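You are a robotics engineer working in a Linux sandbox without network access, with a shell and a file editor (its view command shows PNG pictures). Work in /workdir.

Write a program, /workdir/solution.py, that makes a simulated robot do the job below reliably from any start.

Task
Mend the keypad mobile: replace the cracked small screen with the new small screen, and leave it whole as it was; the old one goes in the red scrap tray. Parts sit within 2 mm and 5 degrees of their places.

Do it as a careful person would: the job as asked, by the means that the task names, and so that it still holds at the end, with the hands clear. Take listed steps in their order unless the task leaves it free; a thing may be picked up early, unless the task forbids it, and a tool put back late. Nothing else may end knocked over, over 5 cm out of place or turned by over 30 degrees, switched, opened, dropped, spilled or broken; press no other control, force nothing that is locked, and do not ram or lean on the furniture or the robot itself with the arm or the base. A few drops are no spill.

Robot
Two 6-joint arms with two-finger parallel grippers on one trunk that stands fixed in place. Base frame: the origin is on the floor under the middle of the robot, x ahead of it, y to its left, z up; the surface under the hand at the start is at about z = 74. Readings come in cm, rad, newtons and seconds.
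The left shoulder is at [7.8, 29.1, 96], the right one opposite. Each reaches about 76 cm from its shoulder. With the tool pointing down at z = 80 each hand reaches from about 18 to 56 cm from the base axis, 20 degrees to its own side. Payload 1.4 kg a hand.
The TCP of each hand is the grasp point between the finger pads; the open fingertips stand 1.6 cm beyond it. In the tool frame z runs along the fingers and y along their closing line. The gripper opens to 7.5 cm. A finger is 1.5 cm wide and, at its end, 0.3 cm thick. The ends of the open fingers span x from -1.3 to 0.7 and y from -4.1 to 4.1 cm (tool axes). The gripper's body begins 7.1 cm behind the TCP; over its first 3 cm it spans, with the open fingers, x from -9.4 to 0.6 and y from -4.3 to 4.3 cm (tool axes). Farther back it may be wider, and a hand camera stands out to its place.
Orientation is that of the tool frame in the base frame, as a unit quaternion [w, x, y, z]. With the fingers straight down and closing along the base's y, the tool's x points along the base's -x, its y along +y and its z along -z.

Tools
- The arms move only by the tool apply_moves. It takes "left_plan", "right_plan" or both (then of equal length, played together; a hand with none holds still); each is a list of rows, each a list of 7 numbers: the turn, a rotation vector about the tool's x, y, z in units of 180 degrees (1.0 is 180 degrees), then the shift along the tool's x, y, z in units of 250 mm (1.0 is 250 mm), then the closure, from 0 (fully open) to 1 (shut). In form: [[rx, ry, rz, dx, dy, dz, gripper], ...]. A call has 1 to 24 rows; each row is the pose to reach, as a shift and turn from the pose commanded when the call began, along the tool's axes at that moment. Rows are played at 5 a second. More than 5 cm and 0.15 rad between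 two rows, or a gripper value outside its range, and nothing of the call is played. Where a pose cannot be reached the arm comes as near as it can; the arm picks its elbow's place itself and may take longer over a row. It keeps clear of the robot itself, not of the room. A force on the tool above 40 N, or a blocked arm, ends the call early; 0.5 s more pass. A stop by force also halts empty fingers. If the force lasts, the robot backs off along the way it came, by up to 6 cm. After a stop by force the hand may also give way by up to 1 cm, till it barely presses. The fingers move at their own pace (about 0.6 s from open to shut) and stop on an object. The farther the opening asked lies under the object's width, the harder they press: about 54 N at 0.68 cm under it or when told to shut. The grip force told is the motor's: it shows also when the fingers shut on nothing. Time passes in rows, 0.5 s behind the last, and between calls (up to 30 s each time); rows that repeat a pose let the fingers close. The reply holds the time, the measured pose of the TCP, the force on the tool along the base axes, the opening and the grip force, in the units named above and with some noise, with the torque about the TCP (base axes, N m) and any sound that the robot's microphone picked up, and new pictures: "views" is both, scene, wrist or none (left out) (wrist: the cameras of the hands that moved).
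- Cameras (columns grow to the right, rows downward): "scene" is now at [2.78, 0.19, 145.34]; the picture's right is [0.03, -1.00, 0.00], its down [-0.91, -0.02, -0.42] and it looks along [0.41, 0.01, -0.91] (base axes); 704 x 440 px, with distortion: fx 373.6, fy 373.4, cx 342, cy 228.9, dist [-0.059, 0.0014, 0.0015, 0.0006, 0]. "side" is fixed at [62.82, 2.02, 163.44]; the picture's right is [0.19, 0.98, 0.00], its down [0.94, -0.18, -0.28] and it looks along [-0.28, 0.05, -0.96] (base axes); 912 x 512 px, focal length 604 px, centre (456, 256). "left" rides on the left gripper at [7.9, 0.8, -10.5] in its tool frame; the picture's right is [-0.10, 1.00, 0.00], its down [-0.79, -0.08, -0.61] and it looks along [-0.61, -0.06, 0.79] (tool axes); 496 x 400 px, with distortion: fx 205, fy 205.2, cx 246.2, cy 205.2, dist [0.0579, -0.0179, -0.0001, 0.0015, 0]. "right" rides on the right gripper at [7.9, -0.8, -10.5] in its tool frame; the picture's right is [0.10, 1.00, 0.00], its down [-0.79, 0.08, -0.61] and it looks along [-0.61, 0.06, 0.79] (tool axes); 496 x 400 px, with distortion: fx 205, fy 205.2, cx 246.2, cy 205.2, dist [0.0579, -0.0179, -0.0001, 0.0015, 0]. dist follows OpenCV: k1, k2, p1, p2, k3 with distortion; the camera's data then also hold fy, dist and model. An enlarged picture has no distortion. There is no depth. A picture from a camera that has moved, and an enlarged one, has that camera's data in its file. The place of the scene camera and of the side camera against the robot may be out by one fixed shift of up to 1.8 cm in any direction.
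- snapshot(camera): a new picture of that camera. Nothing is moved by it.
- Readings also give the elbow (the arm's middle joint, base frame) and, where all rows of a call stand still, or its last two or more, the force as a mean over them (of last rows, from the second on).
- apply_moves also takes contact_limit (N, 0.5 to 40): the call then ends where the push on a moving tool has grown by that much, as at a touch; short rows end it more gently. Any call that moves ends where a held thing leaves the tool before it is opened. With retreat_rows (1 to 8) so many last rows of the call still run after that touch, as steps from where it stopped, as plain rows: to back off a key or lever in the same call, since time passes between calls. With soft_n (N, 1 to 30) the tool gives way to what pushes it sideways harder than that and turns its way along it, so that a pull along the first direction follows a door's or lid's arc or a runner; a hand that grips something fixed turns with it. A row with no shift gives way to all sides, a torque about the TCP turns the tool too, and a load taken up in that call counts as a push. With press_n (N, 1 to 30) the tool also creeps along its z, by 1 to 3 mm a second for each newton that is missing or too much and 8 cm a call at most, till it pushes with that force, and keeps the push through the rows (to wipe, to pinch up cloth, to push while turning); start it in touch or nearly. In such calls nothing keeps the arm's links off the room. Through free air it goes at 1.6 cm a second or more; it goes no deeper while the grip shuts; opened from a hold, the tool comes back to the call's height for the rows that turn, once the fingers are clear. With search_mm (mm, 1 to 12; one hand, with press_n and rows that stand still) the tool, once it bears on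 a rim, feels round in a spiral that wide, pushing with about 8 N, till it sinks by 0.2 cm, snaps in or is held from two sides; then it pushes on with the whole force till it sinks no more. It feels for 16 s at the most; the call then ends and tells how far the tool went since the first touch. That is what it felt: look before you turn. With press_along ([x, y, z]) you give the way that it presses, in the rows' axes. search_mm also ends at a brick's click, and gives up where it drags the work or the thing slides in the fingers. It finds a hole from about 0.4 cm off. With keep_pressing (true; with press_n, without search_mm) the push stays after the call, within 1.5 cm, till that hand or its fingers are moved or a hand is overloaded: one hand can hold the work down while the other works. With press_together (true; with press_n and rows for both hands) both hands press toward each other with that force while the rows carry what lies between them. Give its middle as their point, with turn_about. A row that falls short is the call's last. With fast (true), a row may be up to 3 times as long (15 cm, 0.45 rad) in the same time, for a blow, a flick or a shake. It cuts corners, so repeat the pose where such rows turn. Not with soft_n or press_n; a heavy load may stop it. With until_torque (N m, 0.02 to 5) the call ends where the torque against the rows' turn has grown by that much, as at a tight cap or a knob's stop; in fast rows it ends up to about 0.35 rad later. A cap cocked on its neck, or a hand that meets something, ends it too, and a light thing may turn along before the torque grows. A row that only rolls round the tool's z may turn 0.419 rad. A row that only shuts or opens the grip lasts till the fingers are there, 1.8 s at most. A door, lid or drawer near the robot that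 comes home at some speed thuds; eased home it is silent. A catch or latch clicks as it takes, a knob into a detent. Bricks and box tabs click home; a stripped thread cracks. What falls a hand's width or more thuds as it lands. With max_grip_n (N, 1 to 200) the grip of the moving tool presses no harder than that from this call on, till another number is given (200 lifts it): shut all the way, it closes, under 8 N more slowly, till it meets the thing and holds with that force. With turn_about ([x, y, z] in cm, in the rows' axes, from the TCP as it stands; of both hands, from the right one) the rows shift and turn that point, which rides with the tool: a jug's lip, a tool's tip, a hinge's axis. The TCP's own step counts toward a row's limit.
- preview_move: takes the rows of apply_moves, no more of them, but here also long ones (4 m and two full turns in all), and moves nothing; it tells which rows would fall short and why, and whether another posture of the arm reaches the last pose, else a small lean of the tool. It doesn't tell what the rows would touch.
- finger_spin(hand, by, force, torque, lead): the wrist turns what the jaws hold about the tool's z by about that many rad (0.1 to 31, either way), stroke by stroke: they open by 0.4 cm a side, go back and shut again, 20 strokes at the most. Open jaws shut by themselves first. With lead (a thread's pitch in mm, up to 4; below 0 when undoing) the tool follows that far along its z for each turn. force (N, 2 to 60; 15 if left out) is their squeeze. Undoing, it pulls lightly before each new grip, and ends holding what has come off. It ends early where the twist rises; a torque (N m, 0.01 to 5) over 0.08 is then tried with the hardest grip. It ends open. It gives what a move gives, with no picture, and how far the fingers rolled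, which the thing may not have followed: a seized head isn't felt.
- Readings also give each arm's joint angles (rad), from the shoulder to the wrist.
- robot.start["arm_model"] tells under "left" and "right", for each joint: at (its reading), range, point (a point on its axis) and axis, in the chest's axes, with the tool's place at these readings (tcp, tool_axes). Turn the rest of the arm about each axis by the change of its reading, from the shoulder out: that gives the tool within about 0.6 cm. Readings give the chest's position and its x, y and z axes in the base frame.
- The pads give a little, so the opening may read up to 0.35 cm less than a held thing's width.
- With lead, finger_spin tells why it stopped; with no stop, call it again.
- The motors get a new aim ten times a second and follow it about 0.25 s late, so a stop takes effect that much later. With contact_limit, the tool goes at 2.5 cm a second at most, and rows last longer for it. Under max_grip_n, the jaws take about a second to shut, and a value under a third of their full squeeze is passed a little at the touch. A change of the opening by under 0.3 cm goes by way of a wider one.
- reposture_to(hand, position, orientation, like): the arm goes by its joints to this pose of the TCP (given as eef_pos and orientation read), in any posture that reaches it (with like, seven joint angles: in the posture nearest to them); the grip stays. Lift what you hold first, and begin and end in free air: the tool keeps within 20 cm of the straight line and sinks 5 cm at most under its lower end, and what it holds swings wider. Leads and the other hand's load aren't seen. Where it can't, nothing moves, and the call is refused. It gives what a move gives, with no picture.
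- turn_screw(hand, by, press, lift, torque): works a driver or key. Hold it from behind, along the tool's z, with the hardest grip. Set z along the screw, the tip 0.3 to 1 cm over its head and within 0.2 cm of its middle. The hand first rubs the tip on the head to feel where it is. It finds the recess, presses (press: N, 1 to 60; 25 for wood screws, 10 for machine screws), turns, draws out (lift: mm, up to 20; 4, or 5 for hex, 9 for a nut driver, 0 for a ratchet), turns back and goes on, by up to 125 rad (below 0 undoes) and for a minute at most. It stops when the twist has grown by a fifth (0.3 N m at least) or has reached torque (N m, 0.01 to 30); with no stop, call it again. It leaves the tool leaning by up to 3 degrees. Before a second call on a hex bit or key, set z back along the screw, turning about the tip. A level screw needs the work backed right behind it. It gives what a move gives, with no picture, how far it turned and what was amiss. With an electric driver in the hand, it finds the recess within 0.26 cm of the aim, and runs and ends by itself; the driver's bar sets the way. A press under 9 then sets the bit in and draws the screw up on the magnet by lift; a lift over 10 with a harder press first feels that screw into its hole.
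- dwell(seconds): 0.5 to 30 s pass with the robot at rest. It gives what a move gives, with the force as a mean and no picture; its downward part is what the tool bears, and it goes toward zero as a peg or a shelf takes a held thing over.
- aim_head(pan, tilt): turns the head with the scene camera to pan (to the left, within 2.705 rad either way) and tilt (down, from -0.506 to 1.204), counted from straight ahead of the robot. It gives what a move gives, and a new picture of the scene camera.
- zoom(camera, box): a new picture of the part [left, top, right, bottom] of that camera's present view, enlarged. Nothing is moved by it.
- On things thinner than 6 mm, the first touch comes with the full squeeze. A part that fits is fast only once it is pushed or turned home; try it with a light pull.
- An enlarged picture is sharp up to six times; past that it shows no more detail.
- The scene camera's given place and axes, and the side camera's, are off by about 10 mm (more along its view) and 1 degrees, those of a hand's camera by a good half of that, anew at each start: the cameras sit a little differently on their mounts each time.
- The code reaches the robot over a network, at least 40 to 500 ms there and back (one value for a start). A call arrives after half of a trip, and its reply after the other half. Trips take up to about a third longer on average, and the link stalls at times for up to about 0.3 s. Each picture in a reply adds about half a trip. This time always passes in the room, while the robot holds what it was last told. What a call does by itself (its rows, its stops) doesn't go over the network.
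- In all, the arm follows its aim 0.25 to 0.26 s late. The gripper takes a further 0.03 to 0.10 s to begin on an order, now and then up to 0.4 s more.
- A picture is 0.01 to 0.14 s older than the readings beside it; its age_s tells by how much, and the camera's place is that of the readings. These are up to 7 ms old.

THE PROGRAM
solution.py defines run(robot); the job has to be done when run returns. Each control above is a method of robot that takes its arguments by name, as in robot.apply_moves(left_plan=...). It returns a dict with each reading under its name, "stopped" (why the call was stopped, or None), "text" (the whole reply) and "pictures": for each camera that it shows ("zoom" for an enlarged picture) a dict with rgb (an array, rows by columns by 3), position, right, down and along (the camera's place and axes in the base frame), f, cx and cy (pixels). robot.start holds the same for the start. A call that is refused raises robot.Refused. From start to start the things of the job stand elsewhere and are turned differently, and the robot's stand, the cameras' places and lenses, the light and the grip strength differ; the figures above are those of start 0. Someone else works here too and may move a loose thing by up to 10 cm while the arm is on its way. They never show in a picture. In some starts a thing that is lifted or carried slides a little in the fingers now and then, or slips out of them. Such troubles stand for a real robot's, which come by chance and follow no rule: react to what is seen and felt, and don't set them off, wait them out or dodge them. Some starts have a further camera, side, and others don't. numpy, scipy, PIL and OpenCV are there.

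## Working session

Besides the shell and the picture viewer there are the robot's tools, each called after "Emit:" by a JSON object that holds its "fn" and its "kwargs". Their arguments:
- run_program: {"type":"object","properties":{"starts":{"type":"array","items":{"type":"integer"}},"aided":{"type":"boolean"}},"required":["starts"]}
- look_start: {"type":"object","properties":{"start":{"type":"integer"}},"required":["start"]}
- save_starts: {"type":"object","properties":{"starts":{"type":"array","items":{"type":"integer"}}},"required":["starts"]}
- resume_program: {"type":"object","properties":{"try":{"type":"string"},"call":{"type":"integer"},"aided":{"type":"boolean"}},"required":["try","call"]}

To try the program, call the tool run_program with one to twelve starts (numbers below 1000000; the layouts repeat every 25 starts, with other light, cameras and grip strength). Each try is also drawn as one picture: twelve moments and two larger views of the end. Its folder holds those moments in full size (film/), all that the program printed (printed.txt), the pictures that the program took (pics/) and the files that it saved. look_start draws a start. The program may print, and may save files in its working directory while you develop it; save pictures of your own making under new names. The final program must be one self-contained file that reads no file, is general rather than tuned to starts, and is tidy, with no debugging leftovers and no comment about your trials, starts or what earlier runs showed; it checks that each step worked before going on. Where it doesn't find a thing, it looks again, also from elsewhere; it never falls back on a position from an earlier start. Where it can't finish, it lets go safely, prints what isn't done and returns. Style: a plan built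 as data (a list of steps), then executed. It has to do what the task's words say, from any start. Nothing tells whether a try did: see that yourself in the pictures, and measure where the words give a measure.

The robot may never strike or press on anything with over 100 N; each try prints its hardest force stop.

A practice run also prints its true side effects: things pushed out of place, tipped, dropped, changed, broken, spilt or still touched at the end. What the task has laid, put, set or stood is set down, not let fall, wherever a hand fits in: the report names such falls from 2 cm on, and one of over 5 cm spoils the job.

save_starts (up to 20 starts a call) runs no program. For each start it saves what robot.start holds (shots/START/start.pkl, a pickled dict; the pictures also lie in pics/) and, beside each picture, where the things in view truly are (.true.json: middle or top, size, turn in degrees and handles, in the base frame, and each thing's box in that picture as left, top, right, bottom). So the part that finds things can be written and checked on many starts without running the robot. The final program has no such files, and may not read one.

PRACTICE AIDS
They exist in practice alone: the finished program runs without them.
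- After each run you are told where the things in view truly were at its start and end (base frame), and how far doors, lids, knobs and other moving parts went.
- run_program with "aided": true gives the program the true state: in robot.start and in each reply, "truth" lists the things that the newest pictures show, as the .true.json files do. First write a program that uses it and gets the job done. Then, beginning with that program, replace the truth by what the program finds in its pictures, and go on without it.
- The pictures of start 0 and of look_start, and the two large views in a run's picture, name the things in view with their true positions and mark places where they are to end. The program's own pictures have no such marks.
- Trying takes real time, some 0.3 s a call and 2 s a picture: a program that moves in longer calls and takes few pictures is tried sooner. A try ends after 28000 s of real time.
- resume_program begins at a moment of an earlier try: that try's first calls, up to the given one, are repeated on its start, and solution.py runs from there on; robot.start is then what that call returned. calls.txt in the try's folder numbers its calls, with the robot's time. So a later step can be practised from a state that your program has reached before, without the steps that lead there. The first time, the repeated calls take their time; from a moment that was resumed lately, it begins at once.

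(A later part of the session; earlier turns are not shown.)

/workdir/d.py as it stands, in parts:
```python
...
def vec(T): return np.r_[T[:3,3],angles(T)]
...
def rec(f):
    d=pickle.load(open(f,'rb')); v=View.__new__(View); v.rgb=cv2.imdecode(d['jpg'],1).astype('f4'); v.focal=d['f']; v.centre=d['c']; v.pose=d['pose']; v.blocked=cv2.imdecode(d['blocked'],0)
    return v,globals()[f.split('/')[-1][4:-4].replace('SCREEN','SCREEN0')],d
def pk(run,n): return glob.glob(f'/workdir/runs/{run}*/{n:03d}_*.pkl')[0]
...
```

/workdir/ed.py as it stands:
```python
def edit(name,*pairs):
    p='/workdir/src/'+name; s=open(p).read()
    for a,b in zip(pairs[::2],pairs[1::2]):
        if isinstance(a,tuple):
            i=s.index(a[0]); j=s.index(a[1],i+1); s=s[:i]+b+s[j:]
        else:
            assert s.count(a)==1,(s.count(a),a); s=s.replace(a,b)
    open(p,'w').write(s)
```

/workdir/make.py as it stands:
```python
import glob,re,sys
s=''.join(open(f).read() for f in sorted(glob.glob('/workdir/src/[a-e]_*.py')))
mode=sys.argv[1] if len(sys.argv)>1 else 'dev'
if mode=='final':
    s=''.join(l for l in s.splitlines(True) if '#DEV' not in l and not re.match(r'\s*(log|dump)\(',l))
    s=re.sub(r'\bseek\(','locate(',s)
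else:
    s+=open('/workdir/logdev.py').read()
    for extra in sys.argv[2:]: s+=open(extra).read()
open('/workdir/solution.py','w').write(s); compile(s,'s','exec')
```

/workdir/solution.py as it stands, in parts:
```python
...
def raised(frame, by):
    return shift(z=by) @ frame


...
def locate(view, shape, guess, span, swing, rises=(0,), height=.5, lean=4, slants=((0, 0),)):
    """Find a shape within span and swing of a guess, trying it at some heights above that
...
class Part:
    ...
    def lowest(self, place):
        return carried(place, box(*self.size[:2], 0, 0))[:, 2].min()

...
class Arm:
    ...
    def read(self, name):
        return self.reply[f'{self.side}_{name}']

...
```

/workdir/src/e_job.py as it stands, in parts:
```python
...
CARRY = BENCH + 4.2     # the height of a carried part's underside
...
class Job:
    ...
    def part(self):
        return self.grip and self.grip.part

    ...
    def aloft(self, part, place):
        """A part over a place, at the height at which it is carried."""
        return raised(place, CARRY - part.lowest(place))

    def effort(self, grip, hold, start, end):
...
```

Emit:
{"fn": "run_program", "kwargs": {"starts": [433,434]}}

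```text
start 433: the program ran to its end; ended at 554 s after 269 calls; force stops 0; side effects: none; picture: runs/039_start433/film.png
truly, at the start (base frame, cm): keypad middle [41.2, -0.5, 76.2], turned -90.0 degrees; new small screen middle [33.3, 14.7, 75.2], turned -97.0 degrees; front cover middle [43.8, -0.5, 76.0], turned -90.0 degrees; cracked small screen middle [46.4, -0.5, 76.0], turned -90.0 degrees; scrap top [43.8, -13.5, 74.4], turned -90.0 degrees; parts mat middle [42.0, 13.7, 74.5], turned -97.0 degrees; red scrap tray middle [43.8, -13.5, 75.1], turned -90.0 degrees; vibration motor middle [33.1, 26.0, 75.2], turned -93.0 degrees; earpiece middle [38.1, 26.0, 75.2], turned -87.0 degrees; charging port board middle [43.3, 26.0, 75.2], turned -93.0 degrees; slotted speaker mesh middle [33.7, 34.2, 75.1], turned -90.0 degrees; fingerprint sensor plate middle [48.5, 26.0, 75.0], turned -92.0 degrees; parts mat middle [43.3, 30.0, 74.5], turned -90.0 degrees; loudspeaker middle [39.3, 34.2, 75.2], turned -87.0 degrees; twin camera middle [44.9, 34.2, 75.3], turned -94.0 degrees; small main board middle [53.9, 26.0, 75.2], turned -88.0 degrees
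truly, at the end (base frame, cm): keypad middle [41.2, -0.5, 76.2], turned -90.0 degrees; new small screen middle [46.4, -0.5, 76.0], turned -90.0 degrees; screen clip middle [46.4, -0.5, 76.1], turned -90.0 degrees; front cover middle [43.8, -0.5, 76.0], turned -90.0 degrees; cracked small screen middle [44.0, -13.4, 74.6], turned -90.0 degrees; scrap top [43.8, -13.5, 74.4], turned -90.0 degrees; slotted speaker mesh middle [33.7, 34.2, 75.1], turned -90.0 degrees; vibration motor middle [33.1, 26.0, 75.2], turned -93.0 degrees; loudspeaker middle [39.3, 34.2, 75.2], turned -87.0 degrees; earpiece middle [38.1, 26.0, 75.2], turned -87.0 degrees; twin camera middle [44.9, 34.2, 75.3], turned -94.0 degrees; charging port board middle [43.3, 26.0, 75.2], turned -93.0 degrees; parts mat middle [43.3, 30.0, 74.5], turned -90.0 degrees; fingerprint sensor plate middle [48.5, 26.0, 75.0], turned -92.0 degrees; compact battery middle [52.3, 34.2, 75.3], turned -92.0 degrees; parts mat middle [42.0, 13.7, 74.5], turned -97.0 degrees

start 434: the program ran to its end; ended at 541 s after 290 calls; force stops 0; side effects: none; picture: runs/039_start434/film.png
truly, at the start (base frame, cm): keypad middle [43.6, 0.5, 76.2], turned -45.0 degrees; new small screen middle [27.8, 1.1, 75.2], turned -39.0 degrees; front cover middle [45.5, 2.3, 76.0], turned -45.0 degrees; cracked small screen middle [47.3, 4.2, 76.0], turned -45.0 degrees; scrap top [54.7, -6.9, 74.4], turned -45.0 degrees; leaflet middle [33.0, 57.0, 87.3], turned -45.0 degrees; compact battery middle [26.9, 32.9, 75.3], turned -47.0 degrees; parts mat middle [33.4, 7.9, 74.5], turned -39.0 degrees; twin camera middle [21.7, 27.6, 75.3], turned -49.0 degrees; small main board middle [33.9, 28.2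, 75.2], turned -43.0 degrees; red scrap tray middle [54.7, -6.9, 75.1], turned -45.0 degrees; fingerprint sensor plate middle [30.1, 24.4, 75.0], turned -47.0 degrees; parts mat middle [23.6, 23.5, 74.5], turned -45.0 degrees; loudspeaker middle [17.8, 23.7, 75.2], turned -42.0 degrees; charging port board middle [26.4, 20.7, 75.2], turned -48.0 degrees; vibration motor middle [19.2, 13.5, 75.2], turned -48.0 degrees
truly, at the end (base frame, cm): keypad middle [43.6, 0.5, 76.2], turned -45.0 degrees; new small screen middle [47.3, 4.1, 76.0], turned -45.0 degrees; screen clip middle [47.3, 4.2, 76.1], turned -45.0 degrees; front cover middle [45.5, 2.3, 76.0], turned -45.0 degrees; cracked small screen middle [54.9, -7.1, 74.6], turned -20.0 degrees; scrap top [54.7, -7.0, 74.4], turned -45.0 degrees; compact battery middle [26.9, 32.9, 75.3], turned -47.0 degrees; small main board middle [33.9, 28.2, 75.2], turned -43.0 degrees; fingerprint sensor plate middle [30.1, 24.4, 75.0], turned -47.0 degrees; twin camera middle [21.7, 27.6, 75.3], turned -49.0 degrees; charging port board middle [26.4, 20.7, 75.2], turned -48.0 degrees; parts mat middle [23.6, 23.5, 74.5], turned -45.0 degrees; loudspeaker middle [17.8, 23.7, 75.2], turned -42.0 degrees; leaflet middle [33.0, 57.0, 87.3], turned -45.0 degrees; earpiece middle [22.7, 17.0, 75.2], turned -42.0 degrees; vibration motor middle [19.2, 13.5, 75.2], turned -48.0 degrees
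```

```bash
cd /workdir && cp solution.py final_039.py && cp -r src src_039 && cat > /tmp/e8.py <<'EOF'
exec(open('/workdir/ed.py').read())
edit('e_job.py',
"        return raised(place, CARRY - part.lowest(place))\n",
"        return raised(place, CARRY - min(place[2, 3], part.lowest(place) + .6))\n")
EOF
python3 /tmp/e8.py; python3 - <<'EOF'
exec(open('/workdir/d.py').read())
for r,n in (('038_start451',63),('038_start451',66),('038_start443',65),('038_start443',68),('038_start430',66),('038_start430',58),('038_start453',59)):
    v,sh,d=rec(pk(r,n)); s=locate(v,sh,d['guess'],*d['a']); print(r,n,round(d['r'][0],2),'->',round(s.share,2),vec(inv(d['guess'])@s.place).round(2))
EOF
python3 make.py final; awk '/^# -+ the job/{f=1} f' solution.py | sed -n '1,400p'
```

```text
038_start451 63 0.64 -> 0.64 [-0.02  0.02 -0.02  0.16 -0.08 -0.05]
038_start451 66 0.16 -> 0.53 [ 0.   -0.16  0.04 -0.28 -0.29  0.14]
038_start443 65 0.62 -> 0.62 [ 0.   -0.05  0.06 -0.2   0.08 -0.1 ]
038_start443 68 0.16 -> 0.54 [ 0.01 -0.03  0.04 -0.25 -0.18  0.28]
038_start430 66 0.68 -> 0.68 [ 0.   -0.   -0.   -0.01 -0.02  0.01]
038_start430 58 0.51 -> 0.51 [-0.   -0.11 -0.01  3.84  0.42 -0.57]
038_start453 59 0.47 -> 0.47 [ 0.14  0.25  0.42 -1.44 -0.41  1.  ]
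# ---------------------------------------------------------------- the job

CARRY = BENCH + 4.2     # the height of a carried part's underside
AHEAD = shift(41, 0, BENCH)     # the middle of what the hands reach
GRIPPING = .15, .1, .06         # how nearly the tool has to stand at its pose to grip
CLOSE = .58                     # the share of a part's edges that has to show by the fingers
SPREAD = 1.3                    # how much wider than a part the fingers open for it

# Turns about a part and shifts along it, as shares of its side. Only the plain two seat it.
PLAIN = [(0, 0), (180, 0)]
STANCES = list(product((0, 180, 90, -90), (0, .25, -.25)))
PITCHES = range(-35, 50, 7)

# How a thing may lie: heights above the bench, how far off these and their slants, slants.
FLAT = (0, 1), .6, 2, [(0, 0)]
ASKEW = (.8, 2), 1, 10, [(0, 0), (18, 0), (9, 16), (-9, 16), (-18, 0), (-9, -16), (9, -16)]


@dataclass
class Grip:
    """A way to take a part by two of its sides: which arm, in what stance, at what slant."""
    part: Part
    stance: tuple
    pitch: float = 0
    arm: Arm = None

    @property
    def width(self):
        return self.part.size[self.stance[0] % 180 == 0]

    @property
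    def clarity(self):
        """How well the hand's camera shows the part's edges: worse at a low angle."""
        return 1 if self.pitch < 30 else .7

    @property
    def hold(self):
        """The tool's pose in the part's frame."""
        yaw, aside = self.stance
        corner = .55 * abs(np.sin(np.radians(self.pitch)))
        tips = shift(aside * self.part.size[yaw % 180 != 0], 0, self.part.tip + corner)
        return turn(z=yaw) @ tips @ turn(y=-self.pitch) @ shift(z=FINGERTIP) @ DOWN


def some(places, count):
    """An even pick from many (cost, place), beginning with the cheapest."""
    places = sorted(places, key=itemgetter(0))
    return places[::1 + len(places) // count]


def bare_bench(view, holder, parts):
    """A function that tells how far a point of the bench is from anything that isn't bench."""
    half, cell = 160, .25
    middle = pose((*holder[:2, 3], BENCH))
    image, shown = view.from_above(middle, half, cell)
    hue = cv2.GaussianBlur(image / (image.sum(2, keepdims=True) + 1), (0, 0), .8)
    steps = np.arange(-half, half + 1) * cell
    distance = np.hypot(steps[None], steps[:, None])
    ring = hue[shown & (distance > 9) & (distance < 18)][::10]
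    usual = ring[(norm(ring[:, None] - ring, axis=2) < .012).sum(1).argmax()]
    bare = shown & (norm(hue - usual, axis=2) < .026)
    bare = cv2.medianBlur(bare.astype(np.uint8), 3)
    for corners in parts:
        cells = (corners[:, :2] - middle[:2, 3]) / cell + half
        cv2.fillConvexPoly(bare, cv2.convexHull(cells.astype(np.int32)), 0)
    room = cv2.distanceTransform(np.pad(bare, 1), cv2.DIST_L2, 5)[1:-1, 1:-1] * cell

    def clearance(point):
        x, y = np.round((point[:2] - middle[:2, 3]) / cell + half).astype(int).clip(0, 2 * half)
        return room[y, x]
    return clearance


class Job:
    def __init__(self, robot):
        self.robot = robot
        self.arms = [Arm(robot, 'left'), Arm(robot, 'right')]
        self.pans = cycle((0, .25, -.25))
        self.head = self.clearance = None
        self.holder = self.tray = AHEAD
        self.untouched = {COVER, CLIP, OLD_SCREEN}  # parts still as they were built in
        self.places = {part: self.holder @ part.seat for part in self.untouched}
        self.arm = self.grip = None                 # the arm at work, and how it has gripped
        self.held = None                            # the gripped part's pose in the tool's frame
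        self.blind = []                             # arms and turns that did not show the part
        self.blocked = []                           # places and turns where the fingers stuck

    @property
    def part(self):
        return self.grip and self.grip.part

    # ------------------------------------------------------------ looking

    def head_view(self, points):
        view = enlarge(self.robot, 'scene', self.head, points, 5)
        view.pose = self.head.pose
        return view

    def clear_view(self):
        for arm in self.arms:
            arm.park()

    def engage(self, arm):
        """Let one arm work and the other stand aside."""
        for other in self.arms:
            if other is not arm:
                other.park()
        self.arm = arm

    def lookout(self, place, arms):
        """Bring a hand's camera high over a place; True if one of the arms gets there."""
        for pitch, angle, arm in product((0, 14, -14, 28), (0, 45, -45), arms):
            target = at_height(place, BENCH + 11) @ turn(z=angle) @ turn(y=-pitch) @ DOWN
            if arm.strain(target) < np.inf:
                self.engage(arm)
                arm.rise()
                if arm.jump(target):
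                    return True
        return False

    def head_outlooks(self, near, span):
        """Patches of the bench for the head's camera, the nearest to a place first."""
        self.clear_view()
        steps = 2 * span * np.arange(-2, 3)
        patches = [pose((*near[:2, 3], BENCH)) @ shift(x, y) for x, y in product(steps, steps)]
        for patch in sorted(patches, key=lambda patch: apart(patch, near)):
            if (np.abs(patch - AHEAD)[:2, 3] < np.array([26, 32]) + span).all():
                yield self.head_view, patch, span + 1, FLAT

    def hand_outlooks(self, span):
        """Patches of the bench for a hand's camera, which is brought over them in turn."""
        for x, y in product((-12, 0), (0, 14, -14)):
            if self.lookout(self.holder @ shift(x, y), self.arms):
                yield self.arm.view, self.holder @ shift(x - 3, y), span + 1, FLAT

    def part_outlooks(self, part):
        """Where a part may be: anywhere flat, or leaning near its last place or the holder."""
        near = levelled(self.places.get(part, self.holder))
        if part in self.places:
            if not self.arm.parked:
                yield self.arm.view, near, 12, FLAT
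                yield self.arm.view, near, 5, ASKEW
            self.clear_view()
            yield self.head_view, near, 6, ASKEW
        yield from self.head_outlooks(near, 11)
        for (x, y), place in product(((-4, 0), (0, 5), (0, -5)), (near, self.holder)):
            if part in self.places and self.lookout(place @ shift(x, y), self.arms):
                yield self.arm.view, place, 7, ASKEW
        yield from self.hand_outlooks(11)

    def search(self, name, shape, outlooks, hide=()):
        """Look for a thing from one outlook after another, each time widely and then closely."""
        best = Sighting(shape.enough, None, 0)
        for look, guess, span, (rises, height, lean, slants) in outlooks:
            guess = at_height(guess, BENCH)
            for _ in range(2):
                view = look(carried(guess, box(*[2 * (span + shape.radius)] * 2, 0, 2)))
                for corners in hide:
                    view.block(corners)
                seen = locate(view, shape, guess, span, 180, rises,
                              3 if shape is HOLDER else height, lean, slants)
                guess, span, rises, slants = rested(seen.place), 1, (-.4, 0, .4), [(0, 0)]
                if seen.share < shape.enough / 2:
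                    break
            if seen.share > best.share:
                best = seen
            if best.share > shape.enough + .08:
                break
        if best.place is None:
            raise Trouble(f'the {name} was not found')
        return best.place

    def search_part(self, part):
        hide = [HOLDER.surroundings(self.holder, -2.7)] if COVER in self.untouched else []
        place = rested(self.search(part.name, part.shape, self.part_outlooks(part), hide))
        if part is CLIP and abs(heading(inv(self.places[part]) @ place)) > 90:
            place = place @ turn(z=180)
        self.places[part] = place

    def look_round(self):
        """Find the mobile in its holder, and the tray. The holder stands level on the bench,
        which shows how the head's camera is off."""
        self.clear_view()
        self.head = View(self.robot.aim_head(pan=next(self.pans), tilt=1.05)['pictures']['scene'])
        seen = self.search('mobile', HOLDER, self.head_outlooks(self.holder, 26))
        ray = self.head.pose[:3, 3] - seen[:3, 3]
        holder = levelled(pose(ray * (BENCH - seen[2, 3]) / ray[2]) @ seen)
        self.head.pose = holder @ inv(seen) @ self.head.pose
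        for part, place in self.places.items():
            if apart(place, self.holder) < 5:
                self.places[part] = holder @ inv(self.holder) @ place
        self.holder = holder
        outlooks = chain(self.head_outlooks(holder, 22), self.hand_outlooks(22))
        self.tray = at_height(levelled(self.search('scrap tray', TRAY, outlooks)), BENCH)

    def align(self, view, span=.6):
        """Learn from the holder in a hand's picture where that hand truly is."""
        rough = span > 2
        share, seen, _ = locate(view, HOLDER, self.holder, span, 8 if rough else 2,
                                (-1.2, 0, 1.2) if rough else (0,), 1.5, 6)
        if span > 1:
            share, seen, _ = locate(view, HOLDER, seen, .5, 1.5, height=1)
        if share < HOLDER.enough:
            raise Trouble("the holder does not show in the hand's picture")
        self.arm.correct(self.holder @ inv(seen))
        view.pose = self.arm.tool @ self.arm.mount

    def hand_view(self, points):
        """A picture from the working hand, with what it holds left out."""
        view = self.arm.view(points)
        if self.part:
            self.part.mask(view, self.arm.tool @ self.held)
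        return view

    def holder_view(self, margin=0):
        return self.hand_view(carried(self.holder, box(12.5 + margin, 8.6 + margin, 1, 3)))

    def calibrate(self, arm=None):
        """Over the holder, measure where a hand's camera sits and how its readings err."""
        arm = arm or min(self.arms, key=lambda arm: apart(pose(arm.chain.points[0]), self.holder))
        if not any(self.lookout(self.holder @ shift(x), [arm]) and arm.calibrate()
                   for x in (1, -2, -5)):
            raise Trouble("the fingers do not show clearly in the hand's picture")
        self.align(self.holder_view(12), 6)
        arm.calibrated = True
        for other in self.arms:
            if not other.calibrated:
                other.offset = arm.offset

    def in_seat(self, part, place, within):
        error = inv(self.holder @ part.seat) @ place
        angle = abs(heading(error))
        return (norm(error[:2, 3]) < within and abs(error[2, 3]) < 1.5 * within
                and min(angle, 180 - angle if part is CLIP else 180) < 20 * within)

    def in_tray(self, place):
        local = inv(self.tray) @ place
        return (np.abs(local[:2, 3]) < (4.5, 3.3)).all() and tilt(local) < 10

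    # ------------------------------------------------------------ planning

    def depth(self, points, part):
        """How far some points lie under the top of the holder, the tray or the other parts."""
        blocks = [*product([self.holder], HOLDER_BLOCKS), *product([self.tray], TRAY_BLOCKS),
                  *((place, (*other.size, 0, 0)) for other, place in self.places.items()
                    if other is not part)]
        depth = 0
        for frame, (length, width, top, x, y) in blocks:
            local = carried(inv(frame @ shift(x, y)), points)
            inside = (np.abs(local[:, :2]) < (length / 2, width / 2)).all(1)
            depth = (top - local[inside, 2]).max(initial=depth)
        return depth

    def snag(self, grip, place):
        """How deep the fingers would have to reach into other things to grip a part at a place."""
        points = carried(place @ grip.hold, [
            (x, side * (grip.width / 2 + y), z)
            for (x, z), y, side in product(FINGER_END, (.15, .6, 1.1), (1, -1))])
        return max(self.depth(points, grip.part), grip.part.lowest(place) - points[:, 2].min())

    def grips(self, part, place, stances, most):
        """Ways to grip a part at a place that snag no more than allowed, as (cost, grip)."""
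        grips = [Grip(part, stance, pitch) for stance, pitch in product(STANCES, PITCHES)]
        grips = [grip for grip in grips if grip.width + SPREAD < OPEN]
        snags = np.array([self.snag(grip, place) for grip in grips])
        blocked = [yaw for where, yaw in self.blocked if apart(where, place) < 1.5]
        for grip, snag in zip(grips, snags - snags.min()):
            yaw, aside = grip.stance
            snag += .4 * blocked.count(yaw % 180)
            if grip.stance in stances and snag < most:
                cost = (100 * max(snag - .1, 0) + 20 * (grip.stance not in PLAIN)
                        + abs(grip.pitch) / 1.5 + abs(yaw) / 90 + 8 * abs(aside))
                for arm in self.arms:
                    yield (cost + 3 * (not arm.calibrated) + 30 * self.blind.count((arm, yaw)),
                           replace(grip, arm=arm))

    def seat_for(self, part, arm):
        yield 0, self.holder @ part.seat
        if part is CLIP:
            yield 5, self.holder @ part.seat @ turn(z=180)

    def tray_for(self, part, arm):
        """Places in the tray: in the middle or on the arm's side, leaning if the arm is short."""
        outward = self.tray[:2, 3] - arm.chain.points[0, :2]
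        outward = np.r_[outward / norm(outward), 0]
        nearer = (-3 * outward @ self.tray[:3, :3]).clip((-1.8, -.7, 0), (1.8, .7, 0))
        start = heading(self.places[part])
        for share, lean, angle in product((0, 1), range(-21, 29, 7), (0, 25, -25, 60, -60)):
            middle = carried(self.tray, share * nearer + (0, 0, .4 + .045 * abs(lean)))
            yield (share + abs(lean) / 5 + abs(angle) / 20,
                   pose(middle) @ turn(*np.cross(outward, (0, 0, lean))) @ turn(z=start + angle))

    def bench_for(self, part, arm):
        """Bare places on the bench, the nearest and least turned first."""
        length, width, _ = part.size
        start = levelled(self.places[part])
        for angle in (0, 25, -25, 50, -50, 90, -90):
            spin = turn(z=heading(start) + angle)
            along = spin[:2, 0] * (length - width) / 2
            for middle in np.array(list(product(range(22, 62), range(-30, 31)))):
                if all(self.clearance(middle + side * along) > width / 2 + 2.4 - .6 * abs(side)
                       for side in (0, 1, -1)):
                    beyond = max(norm(middle) - norm(self.holder[:2, 3]), 0)
                    yield (norm(middle - start[:2, 3]) / 3 + abs(angle) / 20 + beyond,
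                           shift(*middle, BENCH) @ spin)

    def aloft(self, part, place):
        """A part over a place, at the height at which it is carried."""
        return raised(place, CARRY - min(place[2, 3], part.lowest(place) + .6))

    def effort(self, grip, hold, start, end):
        """How awkward it is to carry a part to a place and down; hold is the tool on the part."""
        start, high = (raised(self.aloft(grip.part, place), .7) @ hold for place in (start, end))
        total = 0
        for target in (end @ hold, high, between(start, high, .33), between(start, high, .67)):
            total = max(total, grip.arm.strain(target))
            if total == np.inf:
                break
        return total

    def best_place(self, grip, hold, start, places, limit=np.inf):
        """The easiest of some (cost, place), if it costs less than a limit."""
        best = limit, None
        for cost, place in sorted(places, key=itemgetter(0)):
            if cost >= best[0]:
                break
            cost += 30 * self.snag(grip, place)
            if cost < best[0]:
                best = min(best, (cost + self.effort(grip, hold, start, place), place),
                           key=itemgetter(0))
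        return best

    def route(self, part, start, goal, stances=STANCES, snag=.25):
        """The easiest grip that takes a part from start to one of a goal's places; or None."""
        places = {arm: some(goal(part, arm), 400) for arm in self.arms}
        best = np.inf, None
        for cost, grip in sorted(self.grips(part, start, stances, snag), key=itemgetter(0)):
            if cost >= best[0]:
                break
            cost += self.effort(grip, grip.hold, start, start)
            if cost < best[0]:
                more, place = self.best_place(grip, grip.hold, start, places[grip.arm],
                                              best[0] - cost)
                if place is not None:
                    best = cost + more, grip
        return best[1]

    def relay(self, part, goal):
        """As a goal: places on the bench from which another grip takes a part to this goal."""
        spots = [(cost, spot) for cost, spot in some(self.bench_for(part, None), 40)
                 if self.route(part, spot, goal, PLAIN)]
        return lambda part, arm: spots

    # ------------------------------------------------------------ handling

    def see(self, part, span, swing, rises, enough=CLOSE):
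        """Look at a part with the working hand; True if it is about where it was."""
        guess = self.places[part]
        view = self.arm.view(part.shape.surroundings(guess, span))
        share, seen, _ = locate(view, part.shape, guess, span, swing, rises)
        if span > 1:
            share, seen, _ = locate(view, part.shape, seen, .4, 4, (-.3, 0, .3))
        if share < enough:
            return False
        self.places[part] = seen
        return True

    def see_seated(self, part):
        """Look at the holder with the working hand; True if the part sits squarely in it."""
        view = self.holder_view()
        self.align(view, 1)
        flipped = abs(heading(inv(self.holder) @ self.places[part])) > 90
        seat = self.holder @ part.seat @ turn(z=180 * flipped)
        share, seen, _ = locate(view, part.shape, seat, .4, 4, (0,), .1, 2)
        if share < part.shape.enough or not self.in_seat(part, seen, .13) or tilt(seen) > 1.6:
            return False
        self.places[part] = seat
        return True

    def approach(self, grip):
        """Bring the hand high over a part and see it; True if it lies as the grip expects."""
        arm, part = grip.arm, grip.part
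        expected = self.places[part] = rested(self.places[part])
        arm.rise()
        if not arm.jump(arm.above(expected @ grip.hold)):
            return False
        arm.set_gap(grip.width + SPREAD)
        if apart(expected, self.holder) < 6:
            self.align(self.holder_view(4), 2)
        if part in self.untouched:
            return True
        if not self.see(part, 3, 12, (-.8, 0, .8), part.shape.enough * grip.clarity):
            self.search_part(part)
            if alike(self.places[part], expected, 1.5, 6):
                self.blind.append((arm, grip.stance[0]))
            return False
        place = rested(self.places[part])
        return (alike(place, expected, 2.5, 10)
                and self.snag(grip, place) < self.snag(grip, expected) + .25)
```

```bash
cd /workdir; ls; wc -l src/*.py solution.py; grep -n "def bench_for" -A8 src/e_job.py; grep -n "^CARRY" -B6 -A6 src/*.py; ls runs | tail -5
```

```text
V.npy
arm0.py
ba1.py
ba2.py
cat.py
d.py
dev.py
drop.py
ed.py
exp.py
few.py
final_027.py
final_039.py
fing0.py
fing1.py
fing2.py
gap.py
kin.py
lg.sh
lib0.py
lib1.py
lib2.py
logdev.py
lst.py
m1.py
make.py
mont.py
pics
reach.py
runs
shots
solution.py
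sr.py
src
src_017
src_023
src_027
src_031
src_035
src_039
st.py
start0
t.py
t2.py
t3.py
t4.py
t5.py
v
vis.py
    96 src/a_geometry.py
   239 src/b_vision.py
    99 src/c_things.py
   322 src/d_arm.py
   690 src/e_job.py
  1422 solution.py
  2868 total
297:    def bench_for(self, part, arm):
298-        """Bare places on the bench, the nearest and least turned first."""
299-        length, width, _ = part.size
300-        start = levelled(self.places[part])
301-        for angle in (0, 25, -25, 50, -50, 90, -90):
302-            spin = turn(z=heading(start) + angle)
303-            along = spin[:2, 0] * (length - width) / 2
304-            for middle in np.array(list(product(range(22, 62), range(-30, 31)))):
305-                if all(self.clearance(middle + side * along) > width / 2 + 2.4 - .6 * abs(side)
src/e_job.py-1-# ---------------------------------------------------------------- the job
src/e_job.py-2-
src/e_job.py:3:CARRY = BENCH + 4.2     # the height of a carried part's underside
src/e_job.py-4-AHEAD = shift(41, 0, BENCH)     # the middle of what the hands reach
src/e_job.py-5-GRIPPING = .15, .1, .06         # how nearly the tool has to stand at its pose to grip
src/e_job.py-6-CLOSE = .58                     # the share of a part's edges that has to show by the fingers
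src/e_job.py-7-SPREAD = 1.3                    # how much wider than a part the fingers open for it
src/e_job.py-8-
src/e_job.py-9-# Turns about a part and shifts along it, as shares of its side. Only the plain two seat it.
038_start443
038_start451
038_start453
039_start433
039_start434
```

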